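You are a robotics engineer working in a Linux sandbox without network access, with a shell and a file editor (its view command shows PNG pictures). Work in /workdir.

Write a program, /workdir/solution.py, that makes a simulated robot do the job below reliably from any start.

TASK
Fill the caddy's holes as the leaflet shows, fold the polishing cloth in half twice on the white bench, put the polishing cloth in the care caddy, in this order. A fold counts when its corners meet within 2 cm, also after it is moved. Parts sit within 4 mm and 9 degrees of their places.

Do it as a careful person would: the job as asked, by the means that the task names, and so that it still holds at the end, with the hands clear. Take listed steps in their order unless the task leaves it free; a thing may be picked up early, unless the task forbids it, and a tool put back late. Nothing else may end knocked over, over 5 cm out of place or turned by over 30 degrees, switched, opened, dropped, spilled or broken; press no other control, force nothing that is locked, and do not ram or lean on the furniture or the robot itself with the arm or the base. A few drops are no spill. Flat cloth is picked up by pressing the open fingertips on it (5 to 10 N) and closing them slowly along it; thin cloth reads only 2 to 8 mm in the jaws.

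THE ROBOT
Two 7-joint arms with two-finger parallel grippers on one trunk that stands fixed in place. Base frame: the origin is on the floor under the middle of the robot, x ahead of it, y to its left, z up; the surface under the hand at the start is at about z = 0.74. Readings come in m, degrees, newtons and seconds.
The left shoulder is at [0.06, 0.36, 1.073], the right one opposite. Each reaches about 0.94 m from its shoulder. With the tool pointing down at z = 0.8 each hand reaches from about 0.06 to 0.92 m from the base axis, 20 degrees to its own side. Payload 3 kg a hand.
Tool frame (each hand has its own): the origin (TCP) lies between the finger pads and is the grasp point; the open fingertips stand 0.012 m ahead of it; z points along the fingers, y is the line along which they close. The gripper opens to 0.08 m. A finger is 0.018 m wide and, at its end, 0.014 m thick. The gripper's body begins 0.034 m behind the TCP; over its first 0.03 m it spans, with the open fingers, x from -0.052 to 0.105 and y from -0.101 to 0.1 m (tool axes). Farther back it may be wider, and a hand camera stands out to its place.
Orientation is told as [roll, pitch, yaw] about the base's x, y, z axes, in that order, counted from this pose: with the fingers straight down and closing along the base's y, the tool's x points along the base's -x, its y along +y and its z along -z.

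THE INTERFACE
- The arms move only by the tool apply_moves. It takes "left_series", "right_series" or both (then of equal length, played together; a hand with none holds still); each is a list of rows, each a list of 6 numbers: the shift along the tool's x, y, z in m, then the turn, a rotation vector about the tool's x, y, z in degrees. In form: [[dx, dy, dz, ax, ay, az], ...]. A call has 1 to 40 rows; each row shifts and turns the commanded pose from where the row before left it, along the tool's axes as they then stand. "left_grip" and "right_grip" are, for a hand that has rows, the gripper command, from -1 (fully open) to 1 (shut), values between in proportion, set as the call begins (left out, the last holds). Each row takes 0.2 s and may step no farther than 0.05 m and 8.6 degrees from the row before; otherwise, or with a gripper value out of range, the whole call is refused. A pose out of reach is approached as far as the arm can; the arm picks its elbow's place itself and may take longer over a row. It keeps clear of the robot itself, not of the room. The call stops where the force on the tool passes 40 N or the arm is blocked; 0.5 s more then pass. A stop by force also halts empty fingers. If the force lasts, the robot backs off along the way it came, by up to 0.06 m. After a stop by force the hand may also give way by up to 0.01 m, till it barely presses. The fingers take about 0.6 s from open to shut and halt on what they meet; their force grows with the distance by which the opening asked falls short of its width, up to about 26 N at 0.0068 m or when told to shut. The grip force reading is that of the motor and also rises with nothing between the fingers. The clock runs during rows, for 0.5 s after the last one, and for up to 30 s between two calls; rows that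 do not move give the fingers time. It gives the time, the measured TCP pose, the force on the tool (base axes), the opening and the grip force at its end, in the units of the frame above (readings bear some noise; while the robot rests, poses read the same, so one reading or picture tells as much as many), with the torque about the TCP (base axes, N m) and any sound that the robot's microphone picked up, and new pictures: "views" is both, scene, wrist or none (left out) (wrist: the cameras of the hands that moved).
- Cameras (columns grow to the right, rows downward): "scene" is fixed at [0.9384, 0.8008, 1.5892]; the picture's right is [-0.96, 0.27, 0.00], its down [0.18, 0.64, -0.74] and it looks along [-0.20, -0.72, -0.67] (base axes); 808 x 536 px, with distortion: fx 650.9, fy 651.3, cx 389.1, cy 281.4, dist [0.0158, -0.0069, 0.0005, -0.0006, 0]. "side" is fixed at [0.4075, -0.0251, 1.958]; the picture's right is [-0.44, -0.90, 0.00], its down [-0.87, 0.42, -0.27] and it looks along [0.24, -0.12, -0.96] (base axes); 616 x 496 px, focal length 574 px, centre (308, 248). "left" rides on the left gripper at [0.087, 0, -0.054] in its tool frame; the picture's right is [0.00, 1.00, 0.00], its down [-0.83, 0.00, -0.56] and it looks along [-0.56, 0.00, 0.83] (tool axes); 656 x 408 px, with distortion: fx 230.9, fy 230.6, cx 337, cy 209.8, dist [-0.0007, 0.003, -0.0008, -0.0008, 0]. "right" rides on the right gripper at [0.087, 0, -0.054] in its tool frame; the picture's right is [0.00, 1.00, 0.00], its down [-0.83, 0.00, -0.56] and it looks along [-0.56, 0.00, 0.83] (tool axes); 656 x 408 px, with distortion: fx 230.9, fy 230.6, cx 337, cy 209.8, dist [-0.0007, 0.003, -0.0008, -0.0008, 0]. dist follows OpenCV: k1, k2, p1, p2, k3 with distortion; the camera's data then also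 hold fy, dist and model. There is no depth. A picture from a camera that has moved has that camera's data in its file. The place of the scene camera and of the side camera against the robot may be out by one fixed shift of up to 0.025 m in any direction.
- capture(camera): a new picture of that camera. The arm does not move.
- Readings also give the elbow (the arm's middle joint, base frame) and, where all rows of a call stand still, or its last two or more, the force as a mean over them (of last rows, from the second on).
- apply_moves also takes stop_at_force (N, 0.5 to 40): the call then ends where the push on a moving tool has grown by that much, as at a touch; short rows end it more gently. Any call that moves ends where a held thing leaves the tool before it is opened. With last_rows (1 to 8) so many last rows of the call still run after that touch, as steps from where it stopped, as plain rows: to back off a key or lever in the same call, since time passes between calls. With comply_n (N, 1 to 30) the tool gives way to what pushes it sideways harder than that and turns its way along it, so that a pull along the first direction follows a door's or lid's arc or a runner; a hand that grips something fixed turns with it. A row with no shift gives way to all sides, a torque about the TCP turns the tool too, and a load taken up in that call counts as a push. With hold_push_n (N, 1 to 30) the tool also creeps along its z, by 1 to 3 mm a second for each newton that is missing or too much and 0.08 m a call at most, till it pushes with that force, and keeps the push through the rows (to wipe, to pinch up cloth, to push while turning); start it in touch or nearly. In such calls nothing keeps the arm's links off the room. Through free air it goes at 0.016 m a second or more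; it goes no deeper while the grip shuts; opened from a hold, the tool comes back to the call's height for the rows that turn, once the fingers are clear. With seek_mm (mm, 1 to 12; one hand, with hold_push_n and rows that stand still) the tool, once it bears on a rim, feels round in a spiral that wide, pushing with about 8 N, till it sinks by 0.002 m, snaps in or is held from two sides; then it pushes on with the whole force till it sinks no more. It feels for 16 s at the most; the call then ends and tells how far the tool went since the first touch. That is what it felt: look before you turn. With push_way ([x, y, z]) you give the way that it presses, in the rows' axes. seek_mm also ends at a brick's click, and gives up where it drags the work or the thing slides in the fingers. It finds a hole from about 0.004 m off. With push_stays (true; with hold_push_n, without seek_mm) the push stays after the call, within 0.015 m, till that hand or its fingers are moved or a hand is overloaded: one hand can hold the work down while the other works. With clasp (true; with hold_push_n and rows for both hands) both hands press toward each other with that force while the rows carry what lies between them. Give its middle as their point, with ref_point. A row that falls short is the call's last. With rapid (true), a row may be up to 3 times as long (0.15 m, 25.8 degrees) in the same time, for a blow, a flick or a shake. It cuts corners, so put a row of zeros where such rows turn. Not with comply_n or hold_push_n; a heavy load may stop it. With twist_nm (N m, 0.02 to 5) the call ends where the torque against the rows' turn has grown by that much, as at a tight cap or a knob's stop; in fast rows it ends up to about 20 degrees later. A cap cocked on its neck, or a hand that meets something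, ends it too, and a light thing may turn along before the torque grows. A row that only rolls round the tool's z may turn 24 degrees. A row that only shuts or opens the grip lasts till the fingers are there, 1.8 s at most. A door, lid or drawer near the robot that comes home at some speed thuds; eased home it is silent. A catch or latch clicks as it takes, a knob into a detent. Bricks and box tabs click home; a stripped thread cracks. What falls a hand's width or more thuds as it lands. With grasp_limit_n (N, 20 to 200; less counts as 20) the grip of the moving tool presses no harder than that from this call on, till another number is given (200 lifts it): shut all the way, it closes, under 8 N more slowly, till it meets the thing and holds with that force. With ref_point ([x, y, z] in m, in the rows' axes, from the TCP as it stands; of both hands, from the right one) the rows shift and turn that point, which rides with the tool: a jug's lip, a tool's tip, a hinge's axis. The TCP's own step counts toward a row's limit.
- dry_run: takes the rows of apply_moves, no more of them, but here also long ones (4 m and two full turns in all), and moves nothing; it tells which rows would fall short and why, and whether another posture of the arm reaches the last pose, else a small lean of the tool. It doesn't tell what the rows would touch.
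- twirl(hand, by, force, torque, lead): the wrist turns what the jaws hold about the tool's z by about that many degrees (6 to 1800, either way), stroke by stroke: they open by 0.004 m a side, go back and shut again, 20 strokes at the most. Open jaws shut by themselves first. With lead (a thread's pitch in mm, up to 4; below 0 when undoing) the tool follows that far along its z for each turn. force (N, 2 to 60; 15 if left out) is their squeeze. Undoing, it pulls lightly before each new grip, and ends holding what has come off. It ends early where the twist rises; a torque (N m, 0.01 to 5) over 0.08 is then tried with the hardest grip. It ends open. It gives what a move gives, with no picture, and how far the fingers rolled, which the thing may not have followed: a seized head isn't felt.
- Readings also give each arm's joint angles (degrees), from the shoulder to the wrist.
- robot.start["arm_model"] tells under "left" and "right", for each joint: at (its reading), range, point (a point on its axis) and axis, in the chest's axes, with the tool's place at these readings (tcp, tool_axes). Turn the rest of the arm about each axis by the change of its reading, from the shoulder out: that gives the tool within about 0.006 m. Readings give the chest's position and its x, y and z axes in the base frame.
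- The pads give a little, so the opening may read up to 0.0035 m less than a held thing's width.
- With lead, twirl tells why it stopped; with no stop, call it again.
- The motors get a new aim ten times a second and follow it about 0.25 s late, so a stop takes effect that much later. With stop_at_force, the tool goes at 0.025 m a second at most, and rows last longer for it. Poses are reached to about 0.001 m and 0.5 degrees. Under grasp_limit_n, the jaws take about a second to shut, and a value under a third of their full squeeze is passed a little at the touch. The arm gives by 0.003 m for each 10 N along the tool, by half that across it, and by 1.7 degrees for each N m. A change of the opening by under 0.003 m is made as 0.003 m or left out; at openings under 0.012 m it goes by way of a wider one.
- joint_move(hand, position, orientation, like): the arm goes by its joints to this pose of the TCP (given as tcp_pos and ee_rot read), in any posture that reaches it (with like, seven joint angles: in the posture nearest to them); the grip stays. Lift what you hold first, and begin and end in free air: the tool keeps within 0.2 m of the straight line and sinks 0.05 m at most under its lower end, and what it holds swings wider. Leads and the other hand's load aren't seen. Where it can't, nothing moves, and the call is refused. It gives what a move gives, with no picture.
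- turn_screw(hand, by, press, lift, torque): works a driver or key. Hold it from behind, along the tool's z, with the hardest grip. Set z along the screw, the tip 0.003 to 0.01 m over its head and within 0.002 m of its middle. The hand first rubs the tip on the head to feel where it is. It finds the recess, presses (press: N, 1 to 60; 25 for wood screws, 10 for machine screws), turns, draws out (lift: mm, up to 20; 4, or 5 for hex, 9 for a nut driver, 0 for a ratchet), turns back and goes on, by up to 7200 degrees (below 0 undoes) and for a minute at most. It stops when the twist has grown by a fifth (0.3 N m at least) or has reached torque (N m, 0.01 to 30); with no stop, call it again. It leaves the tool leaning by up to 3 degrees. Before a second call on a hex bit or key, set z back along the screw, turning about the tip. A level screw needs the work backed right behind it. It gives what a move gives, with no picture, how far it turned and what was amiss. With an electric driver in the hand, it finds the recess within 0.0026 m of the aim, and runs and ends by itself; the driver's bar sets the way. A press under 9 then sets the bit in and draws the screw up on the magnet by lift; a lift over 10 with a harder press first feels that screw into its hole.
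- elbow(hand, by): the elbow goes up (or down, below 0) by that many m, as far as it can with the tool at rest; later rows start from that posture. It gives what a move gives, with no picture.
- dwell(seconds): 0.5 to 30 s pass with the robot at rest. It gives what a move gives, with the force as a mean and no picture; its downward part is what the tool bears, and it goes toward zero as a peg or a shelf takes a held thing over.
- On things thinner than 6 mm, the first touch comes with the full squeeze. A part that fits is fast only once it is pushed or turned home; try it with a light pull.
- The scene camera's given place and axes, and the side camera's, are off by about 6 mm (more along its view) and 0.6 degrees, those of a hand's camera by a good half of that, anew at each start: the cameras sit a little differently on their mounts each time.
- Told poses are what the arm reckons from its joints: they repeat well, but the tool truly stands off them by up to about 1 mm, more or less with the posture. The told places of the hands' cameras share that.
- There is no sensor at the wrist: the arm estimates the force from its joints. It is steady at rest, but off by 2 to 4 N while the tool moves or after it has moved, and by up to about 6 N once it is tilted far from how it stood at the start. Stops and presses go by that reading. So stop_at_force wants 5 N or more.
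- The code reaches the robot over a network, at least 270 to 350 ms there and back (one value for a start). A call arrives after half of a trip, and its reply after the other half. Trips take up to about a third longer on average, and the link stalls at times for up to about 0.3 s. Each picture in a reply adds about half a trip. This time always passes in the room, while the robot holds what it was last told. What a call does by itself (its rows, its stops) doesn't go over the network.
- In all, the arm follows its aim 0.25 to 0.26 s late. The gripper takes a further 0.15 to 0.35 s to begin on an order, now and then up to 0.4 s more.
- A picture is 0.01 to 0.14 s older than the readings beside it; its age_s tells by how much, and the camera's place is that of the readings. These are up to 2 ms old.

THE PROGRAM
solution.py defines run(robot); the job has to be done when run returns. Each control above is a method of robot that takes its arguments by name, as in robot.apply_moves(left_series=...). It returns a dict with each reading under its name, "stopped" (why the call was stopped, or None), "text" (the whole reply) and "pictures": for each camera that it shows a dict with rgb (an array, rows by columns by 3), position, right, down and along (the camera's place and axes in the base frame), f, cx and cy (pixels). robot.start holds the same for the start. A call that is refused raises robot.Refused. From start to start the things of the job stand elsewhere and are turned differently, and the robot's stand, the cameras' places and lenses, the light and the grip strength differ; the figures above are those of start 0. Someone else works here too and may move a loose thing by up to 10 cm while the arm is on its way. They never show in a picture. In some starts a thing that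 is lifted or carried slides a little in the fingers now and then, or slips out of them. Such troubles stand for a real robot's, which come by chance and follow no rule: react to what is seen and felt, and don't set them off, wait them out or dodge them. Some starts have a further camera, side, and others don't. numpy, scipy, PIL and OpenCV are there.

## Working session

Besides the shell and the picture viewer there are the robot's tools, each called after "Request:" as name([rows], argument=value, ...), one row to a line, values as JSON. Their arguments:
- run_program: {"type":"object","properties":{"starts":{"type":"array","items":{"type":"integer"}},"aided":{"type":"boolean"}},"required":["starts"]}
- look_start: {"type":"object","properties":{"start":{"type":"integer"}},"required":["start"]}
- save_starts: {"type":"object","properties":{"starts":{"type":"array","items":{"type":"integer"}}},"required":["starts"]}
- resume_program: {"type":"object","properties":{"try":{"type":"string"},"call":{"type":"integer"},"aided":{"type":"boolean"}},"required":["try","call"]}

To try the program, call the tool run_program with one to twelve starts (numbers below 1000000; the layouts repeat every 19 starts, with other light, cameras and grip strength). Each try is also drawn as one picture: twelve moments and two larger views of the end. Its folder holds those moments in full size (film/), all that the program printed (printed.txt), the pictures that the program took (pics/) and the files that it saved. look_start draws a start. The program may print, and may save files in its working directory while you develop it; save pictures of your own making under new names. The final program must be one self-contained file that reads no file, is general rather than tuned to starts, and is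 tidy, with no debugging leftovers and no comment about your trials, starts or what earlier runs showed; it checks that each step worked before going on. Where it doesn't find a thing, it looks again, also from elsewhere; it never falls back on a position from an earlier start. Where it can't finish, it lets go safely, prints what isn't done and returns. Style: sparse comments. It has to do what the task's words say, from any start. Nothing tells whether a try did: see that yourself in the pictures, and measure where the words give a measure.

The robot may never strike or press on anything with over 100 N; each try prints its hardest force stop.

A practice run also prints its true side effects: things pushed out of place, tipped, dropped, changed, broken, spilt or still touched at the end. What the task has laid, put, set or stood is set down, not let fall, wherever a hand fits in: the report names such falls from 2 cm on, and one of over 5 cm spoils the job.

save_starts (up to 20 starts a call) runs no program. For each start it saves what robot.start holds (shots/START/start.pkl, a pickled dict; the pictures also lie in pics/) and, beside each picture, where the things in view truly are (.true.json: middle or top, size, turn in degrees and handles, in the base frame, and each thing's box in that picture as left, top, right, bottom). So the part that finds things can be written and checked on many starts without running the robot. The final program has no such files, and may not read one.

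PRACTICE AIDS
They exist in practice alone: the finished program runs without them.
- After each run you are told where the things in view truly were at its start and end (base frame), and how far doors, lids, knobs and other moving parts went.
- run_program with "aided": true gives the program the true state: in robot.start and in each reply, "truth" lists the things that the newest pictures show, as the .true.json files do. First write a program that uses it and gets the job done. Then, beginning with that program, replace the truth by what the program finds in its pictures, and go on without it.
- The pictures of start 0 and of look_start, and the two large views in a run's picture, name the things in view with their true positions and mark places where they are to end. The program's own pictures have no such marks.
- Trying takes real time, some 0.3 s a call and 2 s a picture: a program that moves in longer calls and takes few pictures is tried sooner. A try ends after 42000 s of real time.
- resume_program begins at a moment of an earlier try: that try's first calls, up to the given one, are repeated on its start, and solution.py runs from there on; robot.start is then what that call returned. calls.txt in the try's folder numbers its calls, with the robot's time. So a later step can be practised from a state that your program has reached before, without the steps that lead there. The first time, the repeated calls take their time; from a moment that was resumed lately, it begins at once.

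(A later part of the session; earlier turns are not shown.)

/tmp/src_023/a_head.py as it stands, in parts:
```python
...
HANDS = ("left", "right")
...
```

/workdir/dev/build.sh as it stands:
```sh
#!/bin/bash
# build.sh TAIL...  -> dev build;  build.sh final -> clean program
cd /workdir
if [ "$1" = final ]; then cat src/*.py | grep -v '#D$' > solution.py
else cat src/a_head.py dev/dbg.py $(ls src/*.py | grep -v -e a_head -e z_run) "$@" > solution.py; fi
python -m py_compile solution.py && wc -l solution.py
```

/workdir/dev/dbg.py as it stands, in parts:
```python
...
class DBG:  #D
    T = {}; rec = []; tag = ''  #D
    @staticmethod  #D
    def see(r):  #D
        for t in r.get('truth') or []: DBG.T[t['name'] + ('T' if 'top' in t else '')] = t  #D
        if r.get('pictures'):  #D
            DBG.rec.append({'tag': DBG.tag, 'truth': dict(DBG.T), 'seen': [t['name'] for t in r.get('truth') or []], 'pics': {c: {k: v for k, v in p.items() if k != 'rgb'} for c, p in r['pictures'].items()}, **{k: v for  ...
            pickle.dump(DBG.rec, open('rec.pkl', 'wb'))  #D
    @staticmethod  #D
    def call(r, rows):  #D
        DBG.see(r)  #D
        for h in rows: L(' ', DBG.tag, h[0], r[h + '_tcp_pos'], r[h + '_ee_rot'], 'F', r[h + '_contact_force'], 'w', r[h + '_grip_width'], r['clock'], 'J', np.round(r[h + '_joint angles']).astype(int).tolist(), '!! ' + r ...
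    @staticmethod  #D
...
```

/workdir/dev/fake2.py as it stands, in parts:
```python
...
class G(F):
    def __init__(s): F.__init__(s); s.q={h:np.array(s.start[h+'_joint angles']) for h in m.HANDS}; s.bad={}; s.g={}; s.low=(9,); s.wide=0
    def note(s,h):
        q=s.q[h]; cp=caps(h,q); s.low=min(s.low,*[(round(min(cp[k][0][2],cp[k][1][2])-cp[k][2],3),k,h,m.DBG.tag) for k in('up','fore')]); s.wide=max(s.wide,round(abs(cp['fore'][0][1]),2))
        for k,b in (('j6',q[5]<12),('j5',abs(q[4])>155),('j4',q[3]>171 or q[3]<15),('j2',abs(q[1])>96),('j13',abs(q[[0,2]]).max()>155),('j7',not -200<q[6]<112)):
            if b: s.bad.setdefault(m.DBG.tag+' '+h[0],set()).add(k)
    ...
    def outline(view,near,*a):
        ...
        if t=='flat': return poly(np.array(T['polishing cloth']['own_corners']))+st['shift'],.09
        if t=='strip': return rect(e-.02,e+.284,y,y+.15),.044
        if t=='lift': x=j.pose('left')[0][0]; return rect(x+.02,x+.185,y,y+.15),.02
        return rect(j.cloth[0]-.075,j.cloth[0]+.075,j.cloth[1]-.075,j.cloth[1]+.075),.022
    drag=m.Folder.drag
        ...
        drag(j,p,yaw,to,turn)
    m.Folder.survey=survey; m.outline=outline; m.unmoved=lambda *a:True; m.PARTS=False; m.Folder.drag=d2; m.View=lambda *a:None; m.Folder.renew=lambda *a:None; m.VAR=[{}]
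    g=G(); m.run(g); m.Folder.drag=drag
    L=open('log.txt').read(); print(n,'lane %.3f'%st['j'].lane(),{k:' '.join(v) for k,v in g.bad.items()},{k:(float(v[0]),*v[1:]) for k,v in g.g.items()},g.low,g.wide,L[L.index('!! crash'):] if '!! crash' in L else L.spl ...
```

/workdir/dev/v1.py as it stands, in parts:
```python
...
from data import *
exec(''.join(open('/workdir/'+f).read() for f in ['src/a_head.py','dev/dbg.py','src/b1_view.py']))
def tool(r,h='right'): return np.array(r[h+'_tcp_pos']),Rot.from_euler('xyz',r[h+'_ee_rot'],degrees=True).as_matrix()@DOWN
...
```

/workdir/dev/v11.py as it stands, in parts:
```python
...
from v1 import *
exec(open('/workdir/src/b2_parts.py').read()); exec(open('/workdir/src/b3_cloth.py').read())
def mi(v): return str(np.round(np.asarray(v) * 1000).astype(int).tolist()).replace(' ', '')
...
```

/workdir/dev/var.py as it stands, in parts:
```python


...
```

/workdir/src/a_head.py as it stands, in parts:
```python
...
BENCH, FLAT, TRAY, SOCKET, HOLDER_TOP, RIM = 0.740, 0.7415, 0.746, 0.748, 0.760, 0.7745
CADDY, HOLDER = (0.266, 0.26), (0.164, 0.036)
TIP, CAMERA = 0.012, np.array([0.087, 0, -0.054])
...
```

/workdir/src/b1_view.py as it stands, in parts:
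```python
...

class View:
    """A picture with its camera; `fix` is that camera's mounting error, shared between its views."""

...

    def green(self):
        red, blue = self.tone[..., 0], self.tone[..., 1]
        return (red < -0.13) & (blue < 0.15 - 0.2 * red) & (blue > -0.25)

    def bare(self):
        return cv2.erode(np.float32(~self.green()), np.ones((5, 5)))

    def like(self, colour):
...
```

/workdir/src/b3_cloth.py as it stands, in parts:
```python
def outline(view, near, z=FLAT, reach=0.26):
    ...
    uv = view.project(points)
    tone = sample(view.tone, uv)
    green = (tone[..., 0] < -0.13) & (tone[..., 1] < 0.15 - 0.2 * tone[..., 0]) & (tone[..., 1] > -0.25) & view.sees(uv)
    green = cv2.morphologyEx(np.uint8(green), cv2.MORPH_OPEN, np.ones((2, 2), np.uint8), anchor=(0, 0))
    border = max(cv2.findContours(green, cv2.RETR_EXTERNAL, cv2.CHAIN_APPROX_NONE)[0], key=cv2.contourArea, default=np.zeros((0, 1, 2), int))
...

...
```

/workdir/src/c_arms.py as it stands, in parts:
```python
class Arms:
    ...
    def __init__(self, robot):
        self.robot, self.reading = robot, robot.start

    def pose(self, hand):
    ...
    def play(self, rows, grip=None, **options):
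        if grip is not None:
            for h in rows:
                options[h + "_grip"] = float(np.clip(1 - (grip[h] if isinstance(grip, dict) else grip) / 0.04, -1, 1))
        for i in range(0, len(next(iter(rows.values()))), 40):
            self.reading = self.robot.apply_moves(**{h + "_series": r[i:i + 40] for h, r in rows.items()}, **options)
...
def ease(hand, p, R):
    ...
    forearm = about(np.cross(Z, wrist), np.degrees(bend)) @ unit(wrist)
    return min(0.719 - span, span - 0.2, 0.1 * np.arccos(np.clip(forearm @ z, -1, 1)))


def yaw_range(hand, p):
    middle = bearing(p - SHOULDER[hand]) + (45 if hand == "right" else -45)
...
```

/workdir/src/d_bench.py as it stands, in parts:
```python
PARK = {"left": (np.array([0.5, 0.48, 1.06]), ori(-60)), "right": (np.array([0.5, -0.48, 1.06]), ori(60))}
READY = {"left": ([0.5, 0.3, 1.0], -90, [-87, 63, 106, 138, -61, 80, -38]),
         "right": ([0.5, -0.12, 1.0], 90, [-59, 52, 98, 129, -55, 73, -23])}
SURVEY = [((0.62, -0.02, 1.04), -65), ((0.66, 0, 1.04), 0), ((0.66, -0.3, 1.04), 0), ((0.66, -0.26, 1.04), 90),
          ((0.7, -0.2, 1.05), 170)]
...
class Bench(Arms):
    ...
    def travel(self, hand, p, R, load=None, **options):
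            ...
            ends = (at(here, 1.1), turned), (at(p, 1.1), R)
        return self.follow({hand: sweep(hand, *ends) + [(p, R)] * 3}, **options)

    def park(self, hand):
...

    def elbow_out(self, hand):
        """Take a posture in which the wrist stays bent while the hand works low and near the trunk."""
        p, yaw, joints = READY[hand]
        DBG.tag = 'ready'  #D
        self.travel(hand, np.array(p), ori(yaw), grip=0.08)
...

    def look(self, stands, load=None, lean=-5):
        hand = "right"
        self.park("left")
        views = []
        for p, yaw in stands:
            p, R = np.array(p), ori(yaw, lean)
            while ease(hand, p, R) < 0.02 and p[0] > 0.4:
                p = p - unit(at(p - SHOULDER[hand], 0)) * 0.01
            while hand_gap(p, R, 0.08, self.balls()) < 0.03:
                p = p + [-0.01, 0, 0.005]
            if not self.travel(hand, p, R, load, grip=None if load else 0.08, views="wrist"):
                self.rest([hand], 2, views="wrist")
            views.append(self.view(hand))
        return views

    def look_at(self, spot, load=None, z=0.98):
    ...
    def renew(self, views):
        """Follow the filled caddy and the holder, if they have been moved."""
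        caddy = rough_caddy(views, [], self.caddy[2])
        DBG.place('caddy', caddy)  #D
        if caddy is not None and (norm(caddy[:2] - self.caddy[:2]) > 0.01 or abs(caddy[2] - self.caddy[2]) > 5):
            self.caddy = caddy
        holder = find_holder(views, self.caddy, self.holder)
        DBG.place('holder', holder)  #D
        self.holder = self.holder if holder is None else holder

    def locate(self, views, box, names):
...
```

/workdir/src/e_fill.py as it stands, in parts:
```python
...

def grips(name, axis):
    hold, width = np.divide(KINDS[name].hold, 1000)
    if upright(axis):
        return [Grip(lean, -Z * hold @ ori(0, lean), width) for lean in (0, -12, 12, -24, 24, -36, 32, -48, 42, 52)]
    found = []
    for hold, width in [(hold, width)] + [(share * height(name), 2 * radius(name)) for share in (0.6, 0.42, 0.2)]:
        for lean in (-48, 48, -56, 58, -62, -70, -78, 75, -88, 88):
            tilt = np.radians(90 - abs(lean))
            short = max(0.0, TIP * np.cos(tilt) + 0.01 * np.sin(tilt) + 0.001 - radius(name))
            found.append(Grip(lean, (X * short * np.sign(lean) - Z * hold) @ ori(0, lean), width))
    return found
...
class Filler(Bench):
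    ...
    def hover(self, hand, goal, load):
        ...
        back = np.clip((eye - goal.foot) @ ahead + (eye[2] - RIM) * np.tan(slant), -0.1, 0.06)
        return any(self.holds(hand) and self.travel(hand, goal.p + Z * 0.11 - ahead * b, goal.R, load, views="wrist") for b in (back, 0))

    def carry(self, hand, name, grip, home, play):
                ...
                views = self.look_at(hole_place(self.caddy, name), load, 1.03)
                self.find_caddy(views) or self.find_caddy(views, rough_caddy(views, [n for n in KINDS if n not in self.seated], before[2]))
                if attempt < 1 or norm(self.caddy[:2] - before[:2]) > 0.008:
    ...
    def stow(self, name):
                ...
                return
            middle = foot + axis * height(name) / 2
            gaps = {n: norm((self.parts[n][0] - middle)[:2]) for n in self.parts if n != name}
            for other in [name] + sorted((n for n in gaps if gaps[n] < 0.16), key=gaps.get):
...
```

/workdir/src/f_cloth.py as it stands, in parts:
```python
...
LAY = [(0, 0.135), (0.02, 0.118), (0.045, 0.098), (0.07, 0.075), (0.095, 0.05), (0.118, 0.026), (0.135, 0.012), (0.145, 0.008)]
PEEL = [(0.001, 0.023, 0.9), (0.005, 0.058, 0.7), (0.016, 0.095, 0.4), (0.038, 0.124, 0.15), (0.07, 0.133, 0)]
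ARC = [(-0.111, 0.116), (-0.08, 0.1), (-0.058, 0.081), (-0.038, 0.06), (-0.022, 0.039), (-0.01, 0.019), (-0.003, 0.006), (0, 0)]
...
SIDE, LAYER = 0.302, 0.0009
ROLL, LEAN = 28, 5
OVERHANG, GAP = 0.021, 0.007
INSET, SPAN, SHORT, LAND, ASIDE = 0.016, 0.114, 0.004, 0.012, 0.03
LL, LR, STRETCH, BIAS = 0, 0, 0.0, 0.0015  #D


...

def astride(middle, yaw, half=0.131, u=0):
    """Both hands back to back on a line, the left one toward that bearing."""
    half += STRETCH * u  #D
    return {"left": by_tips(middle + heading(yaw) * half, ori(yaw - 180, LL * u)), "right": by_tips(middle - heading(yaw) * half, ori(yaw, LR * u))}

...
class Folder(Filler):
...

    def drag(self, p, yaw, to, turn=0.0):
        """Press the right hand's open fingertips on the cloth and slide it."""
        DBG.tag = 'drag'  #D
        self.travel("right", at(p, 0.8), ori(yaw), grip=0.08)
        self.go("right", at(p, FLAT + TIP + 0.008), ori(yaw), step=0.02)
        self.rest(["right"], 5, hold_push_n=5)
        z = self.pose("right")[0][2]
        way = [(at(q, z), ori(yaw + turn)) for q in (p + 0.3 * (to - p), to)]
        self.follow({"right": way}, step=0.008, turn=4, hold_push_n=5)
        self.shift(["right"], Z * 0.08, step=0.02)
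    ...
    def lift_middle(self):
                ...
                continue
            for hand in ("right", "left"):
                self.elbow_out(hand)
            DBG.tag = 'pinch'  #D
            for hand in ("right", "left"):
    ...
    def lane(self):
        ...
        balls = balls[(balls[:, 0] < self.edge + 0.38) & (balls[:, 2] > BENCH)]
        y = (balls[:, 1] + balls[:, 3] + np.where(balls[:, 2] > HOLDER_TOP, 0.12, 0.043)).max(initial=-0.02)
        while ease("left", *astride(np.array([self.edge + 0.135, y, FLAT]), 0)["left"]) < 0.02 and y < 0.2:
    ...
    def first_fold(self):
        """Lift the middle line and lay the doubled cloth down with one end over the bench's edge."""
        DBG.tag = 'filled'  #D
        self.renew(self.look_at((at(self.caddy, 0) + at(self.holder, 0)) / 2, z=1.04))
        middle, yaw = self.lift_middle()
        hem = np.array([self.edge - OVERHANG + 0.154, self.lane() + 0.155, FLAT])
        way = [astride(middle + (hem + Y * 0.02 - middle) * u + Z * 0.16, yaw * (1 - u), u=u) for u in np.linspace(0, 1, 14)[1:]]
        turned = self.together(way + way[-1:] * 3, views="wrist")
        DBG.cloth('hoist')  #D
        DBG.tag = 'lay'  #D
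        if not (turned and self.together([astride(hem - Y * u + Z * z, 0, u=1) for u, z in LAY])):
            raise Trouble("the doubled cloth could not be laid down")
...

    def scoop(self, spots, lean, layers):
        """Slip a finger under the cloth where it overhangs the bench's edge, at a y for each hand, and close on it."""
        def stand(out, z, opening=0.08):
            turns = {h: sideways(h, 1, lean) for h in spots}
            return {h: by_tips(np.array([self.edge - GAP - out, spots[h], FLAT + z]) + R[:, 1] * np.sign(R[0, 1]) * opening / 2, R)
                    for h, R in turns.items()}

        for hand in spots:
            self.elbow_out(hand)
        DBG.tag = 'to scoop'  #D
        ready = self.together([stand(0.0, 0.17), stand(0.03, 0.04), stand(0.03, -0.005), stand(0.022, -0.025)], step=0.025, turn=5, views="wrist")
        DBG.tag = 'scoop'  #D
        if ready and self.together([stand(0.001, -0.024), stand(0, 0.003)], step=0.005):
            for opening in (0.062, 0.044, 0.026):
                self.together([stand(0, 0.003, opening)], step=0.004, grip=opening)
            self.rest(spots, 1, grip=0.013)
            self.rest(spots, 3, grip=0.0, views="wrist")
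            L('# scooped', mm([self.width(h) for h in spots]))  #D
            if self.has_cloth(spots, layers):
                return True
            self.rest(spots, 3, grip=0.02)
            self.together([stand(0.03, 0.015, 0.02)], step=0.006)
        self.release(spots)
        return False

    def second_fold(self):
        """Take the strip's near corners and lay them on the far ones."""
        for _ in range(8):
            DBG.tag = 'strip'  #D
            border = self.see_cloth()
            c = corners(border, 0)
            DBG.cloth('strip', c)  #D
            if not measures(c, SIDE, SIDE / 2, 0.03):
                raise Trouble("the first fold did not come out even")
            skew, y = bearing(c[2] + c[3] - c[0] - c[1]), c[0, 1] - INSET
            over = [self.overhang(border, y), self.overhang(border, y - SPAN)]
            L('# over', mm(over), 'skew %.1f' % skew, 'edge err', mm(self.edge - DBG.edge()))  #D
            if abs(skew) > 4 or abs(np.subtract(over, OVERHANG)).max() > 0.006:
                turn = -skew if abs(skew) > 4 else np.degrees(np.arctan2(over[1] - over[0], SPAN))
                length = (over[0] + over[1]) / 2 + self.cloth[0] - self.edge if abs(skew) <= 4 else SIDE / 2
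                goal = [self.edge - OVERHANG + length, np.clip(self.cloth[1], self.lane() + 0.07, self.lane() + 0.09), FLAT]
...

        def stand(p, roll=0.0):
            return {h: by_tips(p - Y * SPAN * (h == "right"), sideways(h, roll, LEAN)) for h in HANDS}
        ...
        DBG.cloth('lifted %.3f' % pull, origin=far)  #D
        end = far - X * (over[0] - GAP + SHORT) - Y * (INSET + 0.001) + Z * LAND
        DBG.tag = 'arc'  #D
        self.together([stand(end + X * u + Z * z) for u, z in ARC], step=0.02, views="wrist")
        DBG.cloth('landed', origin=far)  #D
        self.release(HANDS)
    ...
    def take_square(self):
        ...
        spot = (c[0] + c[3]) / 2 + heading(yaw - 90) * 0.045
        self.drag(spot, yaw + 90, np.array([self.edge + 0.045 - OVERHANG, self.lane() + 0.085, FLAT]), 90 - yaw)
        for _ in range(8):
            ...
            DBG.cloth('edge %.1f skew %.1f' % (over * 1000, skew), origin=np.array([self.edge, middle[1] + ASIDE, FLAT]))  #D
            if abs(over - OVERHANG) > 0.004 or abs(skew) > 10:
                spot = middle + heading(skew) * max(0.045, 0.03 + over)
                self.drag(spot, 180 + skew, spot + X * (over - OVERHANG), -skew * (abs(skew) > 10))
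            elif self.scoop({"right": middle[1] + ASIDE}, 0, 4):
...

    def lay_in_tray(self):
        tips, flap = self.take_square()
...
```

```bash
cd /workdir; cp -r src /tmp/src_before_edit; python - <<'EOF'
import re
def sub(f, a, b):
    s=open(f).read(); assert s.count(a)==1,(f,a,s.count(a)); open(f,'w').write(s.replace(a,b))
# ---- view / cloth outline
f='src/b1_view.py'
sub(f,'''    def green(self):
        red, blue = self.tone[..., 0], self.tone[..., 1]
        return (red < -0.13) & (blue < 0.15 - 0.2 * red) & (blue > -0.25)

    def bare(self):
        return cv2.erode(np.float32(~self.green()), np.ones((5, 5)))
''','''    def bare(self):
        return cv2.erode(np.float32(~greenish(self.tone)), np.ones((5, 5)))
''')
sub(f,'''class View:
''','''def greenish(tone):
    red, blue = tone[..., 0], tone[..., 1]
    return (red < -0.13) & (blue < 0.15 - 0.2 * red) & (blue > -0.25)


class View:
''')
sub('src/b3_cloth.py','''    tone = sample(view.tone, uv)
    green = (tone[..., 0] < -0.13) & (tone[..., 1] < 0.15 - 0.2 * tone[..., 0]) & (tone[..., 1] > -0.25) & view.sees(uv)
''','''    green = greenish(sample(view.tone, uv)) & view.sees(uv)
''')
# ---- arms
f='src/c_arms.py'
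sub(f,'''        self.robot, self.reading = robot, robot.start
''','''        self.robot, self.reading, self.asked = robot, robot.start, dict.fromkeys(HANDS, 0.08)
''')
sub(f,'''        if grip is not None:
            for h in rows:
                options[h + "_grip"] = float(np.clip(1 - (grip[h] if isinstance(grip, dict) else grip) / 0.04, -1, 1))
''','''        """grip: the opening asked, in m."""
        for h in rows if grip is not None else ():
            self.asked[h], options[h + "_grip"] = grip, float(np.clip(1 - grip / 0.04, -1, 1))
''')
sub(f,'span - 0.2, 0.1 *','span - 0.25, 0.1 *')
sub(f,'''def yaw_range(''','''def drawn_in(hand, p, R, margin):
    """The pose, moved toward the shoulder as far as the arm's reach demands."""
    while ease(hand, p, R) < margin and norm((p - SHOULDER[hand])[:2]) > 0.5:
        p = p - unit(at(p - SHOULDER[hand], 0)) * 0.01
    return p, R


def yaw_range(''')
# ---- bench
f='src/d_bench.py'
sub(f,'''READY = {"left": ([0.5, 0.3, 1.0], -90, [-87, 63, 106, 138, -61, 80, -38]),
         "right": ([0.5, -0.12, 1.0], 90, [-59, 52, 98, 129, -55, 73, -23])}
''','''# Postures as place, yaw and joint angles. With the elbow out the wrist stays bent low down near the trunk.
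ELBOW_UP = ([0.575, -0.33, 1.06], 0, [0, -5, 0, 125, 0, 60, 0])
ELBOW_OUT = {"left": ([0.5, 0.3, 1.0], -90, [-87, 63, 106, 138, -61, 80, -38]),
             "right": ([0.5, -0.12, 1.0], 90, [-59, 52, 98, 129, -55, 73, -23])}
''')
sub(f,'''        return self.follow({hand: sweep(hand, *ends) + [(p, R)] * 3}, **options)
''','''        first, *between, last = sweep(hand, *ends)
        return self.follow({hand: [first, *(drawn_in(hand, *pose, 0.005) for pose in between), last] + [(p, R)] * 3}, **options)
''')
sub(f,'''    def elbow_out(self, hand):
        """Take a posture in which the wrist stays bent while the hand works low and near the trunk."""
        p, yaw, joints = READY[hand]
''','''    def posture(self, hand, p, yaw, joints):
''')
sub(f,'''    def look(self, stands, load=None, lean=-5):
        hand = "right"
        self.park("left")
        views = []
        for p, yaw in stands:
            p, R = np.array(p), ori(yaw, lean)
            while ease(hand, p, R) < 0.02 and p[0] > 0.4:
                p = p - unit(at(p - SHOULDER[hand], 0)) * 0.01
            while hand_gap(p, R, 0.08, self.balls()) < 0.03:
                p = p + [-0.01, 0, 0.005]
            if not self.travel(hand, p, R, load, grip=None if load else 0.08, views="wrist"):
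                self.rest([hand], 2, views="wrist")
            views.append(self.view(hand))
        return views
''','''    def look(self, stands, load=None, lean=-5):
        """Views of the right hand's camera; with no load given the hand opens."""
        self.park("left")
        views = []
        for p, yaw in stands:
            p, R = drawn_in("right", np.array(p), ori(yaw, lean), 0.02)
            while hand_gap(p, R, 0.08, self.balls()) < 0.03:
                p = p + [-0.01, 0, 0.005]
            if not self.travel("right", p, R, load, grip=0.08 if load is None else None, views="wrist"):
                self.rest(["right"], 2, views="wrist")
            views.append(self.view("right"))
        return views
''')
sub(f,'''        caddy = rough_caddy(views, [], self.caddy[2])
        DBG.place('caddy', caddy)  #D
        if caddy is not None and (norm(caddy[:2] - self.caddy[:2]) > 0.01 or abs(caddy[2] - self.caddy[2]) > 5):
            self.caddy = caddy
        holder = find_holder(views, self.caddy, self.holder)
        DBG.place('holder', holder)  #D
        self.holder = self.holder if holder is None else holder
''','''        self.caddy = rough_caddy(views, [], self.caddy)
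        DBG.place('caddy', self.caddy)  #D
        self.holder = find_box(views, HOLDER_TOP, HOLDER, self.holder, beside=self.caddy)
        DBG.place('holder', self.holder)  #D
''')
# ---- fill
f='src/e_fill.py'
sub(f,'''def grips(name, axis):
''','''def tip_drop(lean):
    """How far the fingertips of a leaning hand reach below its grasp point."""
    return TIP * np.cos(np.radians(lean)) + 0.01 * np.sin(np.radians(abs(lean)))


def grips(name, axis):
''')
sub(f,'''        return [Grip(lean, -Z * hold @ ori(0, lean), width) for lean in (0, -12, 12, -24, 24, -36, 32, -48, 42, 52)]
''','''        return [Grip(lean, -Z * (hold + tip_drop(lean) - TIP) @ ori(0, lean), width)
                for lean in (0, -12, 12, -24, 24, -36, 32, -48, 42, 52)]
''')
sub(f,'''            tilt = np.radians(90 - abs(lean))
            short = max(0.0, TIP * np.cos(tilt) + 0.01 * np.sin(tilt) + 0.001 - radius(name))
''','''            short = max(0.0, tip_drop(90 - abs(lean)) + 0.001 - radius(name))
''')
sub(f,'''        return any(self.holds(hand) and self.travel(hand, goal.p + Z * 0.11 - ahead * b, goal.R, load, views="wrist") for b in (back, 0))
''','''        spots = [goal.p + Z * 0.11 - ahead * back * share for share in (1, 0.75, 0.5, 0.25, 0)]
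        best = next((p for p in spots if ease(hand, p, goal.R) > 0.008), spots[-1])
        return any(self.holds(hand) and self.travel(hand, p, goal.R, load, views="wrist") for p in (best, spots[-1]))
''')
sub(f,"if n not in self.seated], before[2]))","if n not in self.seated], before))")
sub(f,'''            middle = foot + axis * height(name) / 2
            gaps =''','''            if abs(self.reading["right_joint angles"][2]) > 35:
                self.posture("right", *ELBOW_UP)
            middle = foot + axis * height(name) / 2
            gaps =''')
open(f,'a').write('''
    def fill(self):
        self.survey()
        for name in KINDS:
            self.stow(name)
            DBG.part('seated %.0f' % self.reading['clock'], name, hole_place(self.caddy, name, SOCKET), Z, 0)  #D
        DBG.tag = 'filled'  #D
        views = self.look_at((self.caddy + self.holder) * [0.5, 0.5, 0], z=1.04)
        self.renew(views)
        for name in KINDS:
            hole = hole_place(self.caddy, name, SOCKET)
            if refine_part(views, name, hole, Z)[2] < 0.29:
                L('# note not seated', name)  #D
                self.seated.remove(name)
                self.search(name, hole)
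                self.stow(name)
''')
# ---- cloth
f='src/f_cloth.py'
sub(f,'''PEEL = [(0.001, 0.023, 0.9), (0.005, 0.058, 0.7), (0.016, 0.095, 0.4), (0.038, 0.124, 0.15), (0.07, 0.133, 0)]''',
'''PEEL = [(0.001, 0.012, 0.6), (0.003, 0.03, 0.15), (0.007, 0.058, 0), (0.02, 0.095, 0), (0.042, 0.122, 0), (0.07, 0.133, 0)]''')
sub(f,'''ROLL, LEAN = 28, 5
OVERHANG, GAP = 0.021, 0.007
INSET, SPAN, SHORT, LAND, ASIDE = 0.016, 0.114, 0.004, 0.012, 0.03
LL, LR, STRETCH, BIAS = 0, 0, 0.0, 0.0015  #D
''','''ROLL, LEAN = 25, 5
OVERHANG, GAP = 0.019, 0.007
INSET, SPAN, LAND, ASIDE = 0.016, 0.114, 0.012, 0.03
# Allowances for the cloth that the bend takes up in the first and the second fold.
BIAS, SHORT = -0.0025, 0.013
''')
sub(f,'''def astride(middle, yaw, half=0.131, u=0):''','''def astride(middle, yaw, half=0.131):''')
sub(f,'''    half += STRETCH * u  #D
    return {"left": by_tips(middle + heading(yaw) * half, ori(yaw - 180, LL * u)), "right": by_tips(middle - heading(yaw) * half, ori(yaw, LR * u))}''',
'''    return {"left": by_tips(middle + heading(yaw) * half, ori(yaw - 180)), "right": by_tips(middle - heading(yaw) * half, ori(yaw))}''')
sub(f,'''    def drag(self, p, yaw, to, turn=0.0):
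        """Press the right hand's open fingertips on the cloth and slide it."""
        DBG.tag = 'drag'  #D
        self.travel("right", at(p, 0.8), ori(yaw), grip=0.08)
        self.go("right", at(p, FLAT + TIP + 0.008), ori(yaw), step=0.02)
        self.rest(["right"], 5, hold_push_n=5)
        z = self.pose("right")[0][2]
        way = [(at(q, z), ori(yaw + turn)) for q in (p + 0.3 * (to - p), to)]
''','''    def drag(self, p, yaw, to, turn=0.0):
        """Press the right hand's open fingertips on the cloth and slide it."""
        DBG.tag = 'drag'  #D
        self.travel("right", p + Z * 0.06, ori(yaw), grip=0.08)
        self.go("right", p + Z * (TIP + 0.008), ori(yaw), step=0.02)
        self.rest(["right"], 5, hold_push_n=5)
        z = self.pose("right")[0][2]
        way = [(at(q, z), ori(yaw + turn)) for q in (p + 0.3 * (to - p), to + unit(to - p) * 0.0015)]
''')
sub(f,'''            for hand in ("right", "left"):
                self.elbow_out(hand)
''','''            for hand in ("right", "left"):
                self.posture(hand, *ELBOW_OUT[hand])
''')
sub(f,'.max(initial=-0.02)','.max(initial=-0.05)')
sub(f,'''        DBG.tag = 'filled'  #D
        self.renew(self.look_at((at(self.caddy, 0) + at(self.holder, 0)) / 2, z=1.04))
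''','')
sub(f,'self.edge - OVERHANG + 0.154,','self.edge - OVERHANG + 0.152,')
sub(f,'yaw * (1 - u), u=u)','yaw * (1 - u))')
sub(f,'Z * z, 0, u=1)','Z * z, 0)')
a=open(f).read(); i=a.index('    def scoop('); j=a.index('        def stand(p, roll=0.0):')
a=a[:i]+'''    def scoop(self, spots, lean, layers):
        """Slip a finger under the cloth where it overhangs the bench's edge, at a y for each hand, and close on it."""
        def stand(out, z, roll=1.0, opening=0.08):
            turns = {h: sideways(h, roll, lean) for h in spots}
            return {h: by_tips(np.array([self.edge - GAP - out, spots[h], FLAT + z]) + R[:, 1] * np.sign(R[0, 1]) * opening / 2, R)
                    for h, R in turns.items()}

        for hand in spots:
            self.posture(hand, *ELBOW_OUT[hand])
        DBG.tag = 'to scoop'  #D
        way = [stand(-0.08, 0.16, 0), stand(-0.06, 0.08, 0), stand(0, 0.03, 0.3), stand(0.028, 0.015, 0.7), stand(0.024, -0.021)]
        ready = self.together(way, step=0.025, turn=5)
        DBG.tag = 'scoop'  #D
        if ready and self.together([stand(0.001, -0.021), stand(0, 0.003)], step=0.005):
            for opening in (0.062, 0.044, 0.026):
                self.together([stand(0, 0.003, 1, opening)], step=0.004, grip=opening)
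            self.rest(spots, 1, grip=0.013)
            self.rest(spots, 3, grip=0.0)
            DBG.peek(self, spots)  #D
            L('# scooped', mm([self.width(h) for h in spots]))  #D
            if self.has_cloth(spots, layers):
                return True
            self.rest(spots, 3, grip=0.02)
            self.together([stand(0.03, 0.015, 0.7, 0.02)], step=0.006)
        self.together(way[2::-1], step=0.02, grip=0.08)
        return False

    def second_fold(self):
        """Take the strip's near corners and lay them on the far ones."""
        for attempt in range(8):
            DBG.tag = 'strip'  #D
            border = self.see_cloth()
            c = corners(border, 0)
            DBG.cloth('strip', c)  #D
            if not measures(c, SIDE, SIDE / 2, 0.03):
                raise Trouble("the first fold did not come out even")
            skew, y = bearing(c[2] + c[3] - c[0] - c[1]), c[0, 1] - INSET
            # The raised loop along the fold looks longer from above than it is.
            over, inner = self.overhang(border, y), self.overhang(border, y - SPAN) - 0.006
            L('# over', mm([over, inner]), 'skew %.1f' % skew, 'edge err', mm(self.edge - DBG.edge()))  #D
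            if abs(skew) > 4 or max(abs(over - OVERHANG), 0.65 * abs(inner - OVERHANG)) > 0.0045 + 0.0005 * attempt:
                length = 0.6 * over + 0.4 * inner + self.cloth[0] - self.edge if abs(skew) <= 4 else SIDE / 2
                goal = [self.edge - OVERHANG + length, np.clip(self.cloth[1], self.lane() + 0.07, self.lane() + 0.09), FLAT]
                self.drag(self.cloth, 90 + skew, np.array(goal), -skew * (abs(skew) > 2))
            elif self.scoop({"right": y - SPAN, "left": y}, LEAN, 2):
                break
        else:
            raise Trouble("the strip's corners could not be gripped")

'''+a[j:]
open(f,'w').write(a)
sub(f,'(over[0] - GAP + SHORT)','(over - GAP + SHORT)')
sub(f,'''for u, z in ARC], step=0.02, views="wrist")
''','''for u, z in ARC], step=0.02)
        DBG.peek(self, HANDS)  #D
''')
sub(f,'''way + way[-1:] * 3, views="wrist")
        DBG.cloth('hoist')  #D
''','''way + way[-1:] * 3)
''')
sub(f,'self.edge + 0.045 - OVERHANG,','self.edge + 0.041 - OVERHANG,')
sub(f,'''        for _ in range(8):
            DBG.tag = 'edge'  #D''','''        for attempt in range(10):
            DBG.tag = 'edge'  #D''')
sub(f,'if abs(over - OVERHANG) > 0.004 or abs(skew) > 10:','if abs(over - OVERHANG - 0.002) > 0.003 + 0.0003 * attempt or abs(skew) > 10:')
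sub(f,'spot + X * (over - OVERHANG),','spot + X * (over - OVERHANG - 0.002),')
a=open(f).read(); i=a.index('    def lay_in_tray(')
a=a[:i]+'''    def tray(self):
        """The tray's middle, and the yaw of a hand that works in it."""
        return at(self.caddy, TRAY) - heading(self.caddy[2]) * 0.03, self.caddy[2] % 180

    def lay_in_tray(self):
        tips, flap = self.take_square()
        DBG.cloth('scooped4', origin=tips)  #D
        DBG.tag = 'hang'  #D
        self.follow({"right": [by_tips(tips + X * u + Z * z, sideways("right", roll)) for u, z, roll in HANG]}, step=0.025)
        DBG.tag = 'carry'  #D
        yaw = self.tray()[1]
        views = self.look([(at(self.caddy, 1.05) - heading(yaw) * 0.06, yaw)], ())
        DBG.cloth('hung')  #D
        if rough_caddy(views, [], self.caddy) is not self.caddy:
            L('# note caddy doubted')  #D
            self.renew(self.look_at(at(self.caddy, 0), (), 1.05))
        middle, yaw = self.tray()
        R = ori(yaw)
        end = middle + R[:, 1] * (0.065 - flap) + heading(yaw) * 0.55 * ASIDE + Z * LAND
        way = [by_tips(end + R[:, 1] * u + Z * z, R) for u, z in DRAPE]
        DBG.tag = 'tray'  #D
        if not (self.travel("right", at(way[0][0], 1.04), R, ()) and self.has_cloth(["right"], 3)):
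            raise Trouble("the folded cloth could not be carried to the caddy")
        self.follow({"right": [(at(way[0][0], 0.93), R)] * 3 + way}, step=0.02)
        DBG.peek(self, ['right']); DBG.cloth('down')  #D
        self.release(["right"])
        self.cloth = middle
        for _ in range(4):
            DBG.tag = 'end'  #D
            border = self.see_cloth(yaw, 0.97, TRAY + 0.005)
            local = (border - middle) @ about(Z, yaw)[:, :2]
            DBG.cloth('END %s %s %s' % (mm(local.min(0)), mm(local.max(0)), round(wrap(yaw - self.caddy[2]))))  #D
            if (abs(local) < TRAY_HALF).all():
                return
            off = about(Z, yaw)[:, :2] @ (local.min(0) + local.max(0)) / 2
            spot = middle + heading(yaw) * 0.02 + Z * 0.005
            if norm(off) < 0.004 or norm(off) > 0.07:
                break
            self.drag(spot + off, yaw, spot)
        raise Trouble("the cloth does not lie wholly in the caddy's tray")
'''
open(f,'w').write(a)
sub('src/a_head.py','CADDY, HOLDER = (0.266, 0.26), (0.164, 0.036)','CADDY, HOLDER, TRAY_HALF = (0.266, 0.26), (0.164, 0.036), (0.1, 0.124)')
open('src/z_run.py','w').write('''

def withdraw(job):
    """Lower whatever is still held till it bears on something, let go and take the hands away."""
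    hands = [h for h in HANDS if job.asked[h] == 0]
    if hands:
        job.shift(hands, Z * min(0.0, 0.765 - min(job.pose(h)[0][2] for h in hands)), step=0.01, stop_at_force=6)
        job.release(hands, 0.05)
    for hand in HANDS:
        job.park(hand)


def run(robot):
    job = Folder(robot)
    steps = [("fill the caddy's holes", job.fill), ("fold the cloth once", job.first_fold),
             ("fold the cloth a second time", job.second_fold), ("put the cloth in the caddy", job.lay_in_tray)]
    steps = DBG.begin(job, steps)  #D
    for i, (_, step) in enumerate(steps):
        try:
            step()
        except (Trouble, robot.Refused) as trouble:
            L('!! crash', traceback.format_exc())  #D
            print(f"Stopped: {trouble}. Not done: {'; '.join(name for name, _ in steps[i:])}.")
            break
    withdraw(job)
    L('## clock', job.reading['clock'])  #D
''')
open('dev/dbg.py','a').write('''    @staticmethod  #D
    def peek(job, hands):  #D
        if DBG.T: job.rest(hands, 1, views='wrist')  #D
    @staticmethod  #D
    def begin(job, steps):  #D
        no = int(os.getcwd().split('start')[-1]); V = VAR[no % len(VAR)]; globals().update(V); L(V)  #D
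        DBG.tag = 'start'; DBG.see(job.robot.start); DBG.tag = 'survey'  #D
        if not CLOTH: return steps[:1]  #D
        return steps if PARTS else [('look', job.survey)] + steps[1:]  #D
''')
open('dev/build.sh','w').write('''#!/bin/bash
# build.sh  -> dev build (dev/var.py sets variants);  build.sh final -> clean program
cd /workdir
if [ "$1" = final ]; then cat src/*.py | grep -v '#D$' > solution.py
else cat src/a_head.py dev/dbg.py $(ls src/*.py | grep -v a_head) dev/var.py > solution.py; fi
python -m py_compile solution.py && wc -l solution.py
''')
open('dev/var.py','w').write('''

PARTS = CLOTH = True
VAR = [{}, dict(BIAS=-.004), dict(BIAS=-.001, SHORT=.011), dict(SHORT=.015), dict(BIAS=-.004, SHORT=.011), dict(BIAS=-.001)]
''')
EOF
dev/build.sh
python - <<'EOF'
s=open('/workdir/dev/fake2.py').read()
s=s.replace("s.low=(9,); s.wide=0","s.low=(9,); s.wide=0; s.j4=(0,)").replace("        for k,b in (('j6'","        s.j4=max(s.j4,(round(q[3]),h,m.DBG.tag))\n        for k,b in (('j6'").replace("g.low,g.wide,","g.low,g.j4,").replace("rect(e-.02,e+.284,y,y+.15)","rect(e-.021,e+.283,y,y+.15)")
s=s.replace("m.VAR=[{}]","m.VAR=[{}]; m.rough_caddy=lambda v,e,l:l")
open('/workdir/dev/fake2.py','w').write(s)
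EOF
python dev/fake2.py $(seq 0 18) 2>&1 | cut -c1-260
```

```text
1421 solution.py
0 lane -0.001 {} {} (np.float64(0.873), 'fore', 'left', 'scoop') (144, 'left', 'scoop') ## clock 158.19999999999982
1 lane -0.018 {} {} (np.float64(0.883), 'fore', 'left', 'scoop') (155, 'left', 'to scoop') ## clock 159.1999999999997
2 lane 0.005 {} {} (np.float64(0.881), 'fore', 'left', 'scoop') (158, 'left', 'scoop') ## clock 157.99999999999983
3 lane 0.019 {} {} (np.float64(0.876), 'fore', 'left', 'scoop') (152, 'left', 'to scoop') ## clock 157.99999999999983
4 lane -0.040 {} {} (np.float64(0.875), 'fore', 'left', 'scoop') (145, 'right', 'flat') ## clock 159.19999999999976
5 lane 0.014 {} {} (np.float64(0.872), 'fore', 'left', 'scoop') (145, 'left', 'scoop') ## clock 158.79999999999978
6 lane -0.050 {} {} (np.float64(0.88), 'fore', 'left', 'scoop') (146, 'left', 'scoop') ## clock 157.9999999999998
7 lane -0.040 {} {} (np.float64(0.875), 'fore', 'left', 'scoop') (144, 'right', 'flat') ## clock 160.3999999999997
8 lane 0.094 {} {} (np.float64(0.867), 'fore', 'left', 'scoop') (157, 'left', 'to scoop') ## clock 161.1999999999997
9 lane -0.033 {} {} (np.float64(0.879), 'fore', 'left', 'scoop') (148, 'right', 'flat') ## clock 157.59999999999982
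10 lane -0.038 {} {} (np.float64(0.884), 'fore', 'left', 'scoop') (153, 'left', 'scoop') ## clock 157.3999999999998
Stopped: the cloth does not lie wholly in the caddy's tray. Not done: put the cloth in the caddy.
11 lane -0.006 {} {} (np.float64(0.882), 'fore', 'left', 'scoop') (156, 'left', 'to scoop') !! crash Traceback (most recent call last):
  File "/workdir/solution.py", line 1411, in run
    step()
    ~~~~^^
  File "/workdir/solution.py", line 1391, in lay_in_tray
    raise Trouble("the cloth does not lie wholly in the caddy's tray")
s.Trouble: the cloth does not lie wholly in the caddy's tray

  end r [0.6096, -0.3089, 0.97] [-0.1, 20.1, 151.0] F [0.0, 0.0, 0.0] w 0.08 154.5999999999999 J [-75, 61, 94, 130, -86, 72, -93]  
  end r [0.5004, -0.4805, 1.06] [0.1, 0.0, 60.0] F [0.0, 0.0, 0.0] w 0.08 158.59999999999974 J [-109, 61, 111, 132, -55, 85, -34]  
## clock 158.59999999999974

12 lane -0.050 {} {} (np.float64(0.889), 'fore', 'left', 'scoop') (165, 'right', 'end') ## clock 158.99999999999972
13 lane 0.035 {} {} (np.float64(0.871), 'fore', 'left', 'scoop') (146, 'left', 'to scoop') ## clock 160.99999999999972
14 lane 0.010 {} {} (np.float64(0.873), 'fore', 'left', 'scoop') (144, 'left', 'to scoop') ## clock 159.99999999999972
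15 lane 0.055 {} {} (np.float64(0.876), 'fore', 'left', 'scoop') (162, 'left', 'to scoop') ## clock 160.3999999999997
16 lane 0.104 {'to scoop r': 'j5 j2 j7 j13 j4 j6', 'scoop r': 'j13', 'hang r': 'j13', 'carry r': 'j13', 'tray r': 'j13', 'loose r': 'j13', 'end r': 'j13'} {'hoist': (0.015, 'fore', 'w6'), 'lay': (0.021, 'fore', 'w6')} (np.float64(0.859), 'fore', 'right', 'to s
17 lane 0.083 {} {} (np.float64(0.872), 'fore', 'left', 'scoop') (164, 'left', 'to scoop') ## clock 159.39999999999975
18 lane 0.055 {} {'hoist': (0.026, 'fore', 'w6')} (np.float64(0.865), 'fore', 'left', 'scoop') (144, 'right', 'flat') ## clock 160.19999999999973
```

```bash
cd /workdir; python - <<'EOF'
def sub(f, a, b):
    s=open(f).read(); assert s.count(a)==1,(f,a,s.count(a)); open(f,'w').write(s.replace(a,b))
f='src/f_cloth.py'
sub(f,'''        way = [stand(-0.08, 0.16, 0), stand(-0.06, 0.08, 0), stand(0, 0.03, 0.3),''','''        ahead = np.clip(self.edge - 0.49, -0.08, 0)
        way = [stand(ahead, 0.16, 0), stand(0.75 * ahead, 0.08, 0), stand(0, 0.03, 0.3),''')
sub('dev/fake2.py',"        return rect(j.cloth[0]-.075","        if t=='end': return rect(j.cloth[0]-.05,j.cloth[0]+.05,j.cloth[1]-.05,j.cloth[1]+.05),.022\n        return rect(j.cloth[0]-.075")
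EOF
dev/build.sh; python dev/fake2.py 0 8 11 12 13 16 18 2>&1 | cut -c1-260; grep -n "end r" /tmp/f_start12/log.txt
```

```text
1422 solution.py
0 lane -0.001 {} {} (np.float64(0.873), 'fore', 'left', 'scoop') (144, 'left', 'ready') ## clock 157.79999999999984
8 lane 0.094 {} {} (np.float64(0.867), 'fore', 'left', 'scoop') (157, 'left', 'to scoop') ## clock 161.1999999999997
11 lane -0.006 {} {} (np.float64(0.882), 'fore', 'left', 'scoop') (156, 'left', 'to scoop') ## clock 158.59999999999974
12 lane -0.050 {} {} (np.float64(0.889), 'fore', 'left', 'scoop') (165, 'right', 'end') ## clock 158.99999999999972
13 lane 0.035 {} {} (np.float64(0.871), 'fore', 'left', 'scoop') (146, 'left', 'to scoop') ## clock 160.59999999999968
16 lane 0.104 {} {'hoist': (0.015, 'fore', 'w6'), 'lay': (0.021, 'fore', 'w6')} (np.float64(0.86), 'fore', 'left', 'scoop') (146, 'left', 'lift') ## clock 171.3999999999993
18 lane 0.055 {} {'hoist': (0.026, 'fore', 'w6')} (np.float64(0.865), 'fore', 'left', 'scoop') (144, 'right', 'flat') ## clock 158.99999999999974
108:  end r [0.42, -0.3132, 0.97] [0.0, 20.1, 178.0] F [0.0, 0.0, 0.0] w 0.08 153.39999999999992 J [-107, 82, 109, 165, -88, 77, -116]  
110:  end r [0.42, -0.3132, 0.97] [0.0, 20.1, 178.0] F [0.0, 0.0, 0.0] w 0.08 154.39999999999992 J [-107, 82, 109, 165, -88, 77, -116]  
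111:  end r [0.4995, -0.4797, 1.06] [0.1, -0.1, 59.8] F [0.0, 0.0, 0.0] w 0.08 158.99999999999972 J [-108, 65, 112, 132, -57, 88, -32]  
```

```bash
cd /workdir; sed -i 's/border = self.see_cloth(yaw, 0.97, TRAY + 0.005)/border = self.see_cloth(z=0.97, level=TRAY + 0.005)/' src/f_cloth.py; dev/build.sh; python dev/fake2.py $(seq 0 18) 2>&1 | cut -c1-220; python dev/fake.py 3 | tail -12 | cut -c1-200
```

```text
1422 solution.py
0 lane -0.001 {} {} (np.float64(0.873), 'fore', 'left', 'scoop') (144, 'left', 'ready') ## clock 157.79999999999984
1 lane -0.018 {} {} (np.float64(0.883), 'fore', 'left', 'scoop') (155, 'left', 'to scoop') ## clock 159.1999999999997
2 lane 0.005 {} {} (np.float64(0.881), 'fore', 'left', 'scoop') (158, 'left', 'scoop') ## clock 159.59999999999974
3 lane 0.019 {} {} (np.float64(0.876), 'fore', 'left', 'scoop') (152, 'left', 'to scoop') ## clock 159.79999999999973
4 lane -0.040 {} {} (np.float64(0.876), 'fore', 'left', 'scoop') (145, 'right', 'flat') ## clock 159.79999999999973
5 lane 0.014 {} {} (np.float64(0.872), 'fore', 'left', 'scoop') (145, 'left', 'scoop') ## clock 159.99999999999972
6 lane -0.050 {} {} (np.float64(0.88), 'fore', 'left', 'scoop') (146, 'left', 'scoop') ## clock 157.9999999999998
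7 lane -0.040 {} {} (np.float64(0.876), 'fore', 'left', 'scoop') (144, 'right', 'flat') ## clock 159.9999999999997
8 lane 0.094 {} {} (np.float64(0.867), 'fore', 'left', 'scoop') (157, 'left', 'to scoop') ## clock 161.3999999999997
9 lane -0.033 {} {} (np.float64(0.879), 'fore', 'left', 'scoop') (148, 'right', 'flat') ## clock 157.59999999999982
10 lane -0.038 {} {} (np.float64(0.884), 'fore', 'left', 'scoop') (153, 'left', 'scoop') ## clock 158.59999999999974
11 lane -0.006 {} {} (np.float64(0.882), 'fore', 'left', 'scoop') (156, 'left', 'to scoop') ## clock 158.79999999999973
12 lane -0.050 {} {} (np.float64(0.889), 'fore', 'left', 'scoop') (157, 'right', 'end') ## clock 158.99999999999972
13 lane 0.035 {} {} (np.float64(0.871), 'fore', 'left', 'scoop') (146, 'left', 'to scoop') ## clock 160.99999999999966
14 lane 0.010 {} {} (np.float64(0.873), 'fore', 'left', 'scoop') (144, 'left', 'to scoop') ## clock 159.99999999999972
15 lane 0.055 {} {} (np.float64(0.876), 'fore', 'left', 'scoop') (162, 'left', 'to scoop') ## clock 160.1999999999997
16 lane 0.104 {} {'hoist': (0.015, 'fore', 'w6'), 'lay': (0.021, 'fore', 'w6')} (np.float64(0.86), 'fore', 'left', 'scoop') (146, 'left', 'lift') ## clock 173.1999999999992
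17 lane 0.083 {} {} (np.float64(0.872), 'fore', 'left', 'scoop') (164, 'left', 'to scoop') ## clock 159.39999999999975
18 lane 0.055 {} {'hoist': (0.026, 'fore', 'w6')} (np.float64(0.865), 'fore', 'left', 'scoop') (144, 'right', 'flat') ## clock 158.99999999999974
# locate marker ([-2.1, -4.3, 0.0], 0) 1.0 0.73
# locate brush ([-2.4, -3.9, 0.1], 0) 1.0 0.74
# locate red crayon ([-1.1, -3.7, 0.0], 0) 1.0 0.96
# locate yellow crayon ([-3.9, -5.8, 0.0], 0) 1.0 0.87
!! crash Traceback (most recent call last):
  File "/workdir/solution.py", line 1412, in run
  File "/workdir/solution.py", line 1102, in fill
  File "/workdir/solution.py", line 785, in survey
s.Trouble: the caddy, its parts, the leaflet and the bench's edge were not all found

## clock 72.80000000000001
```

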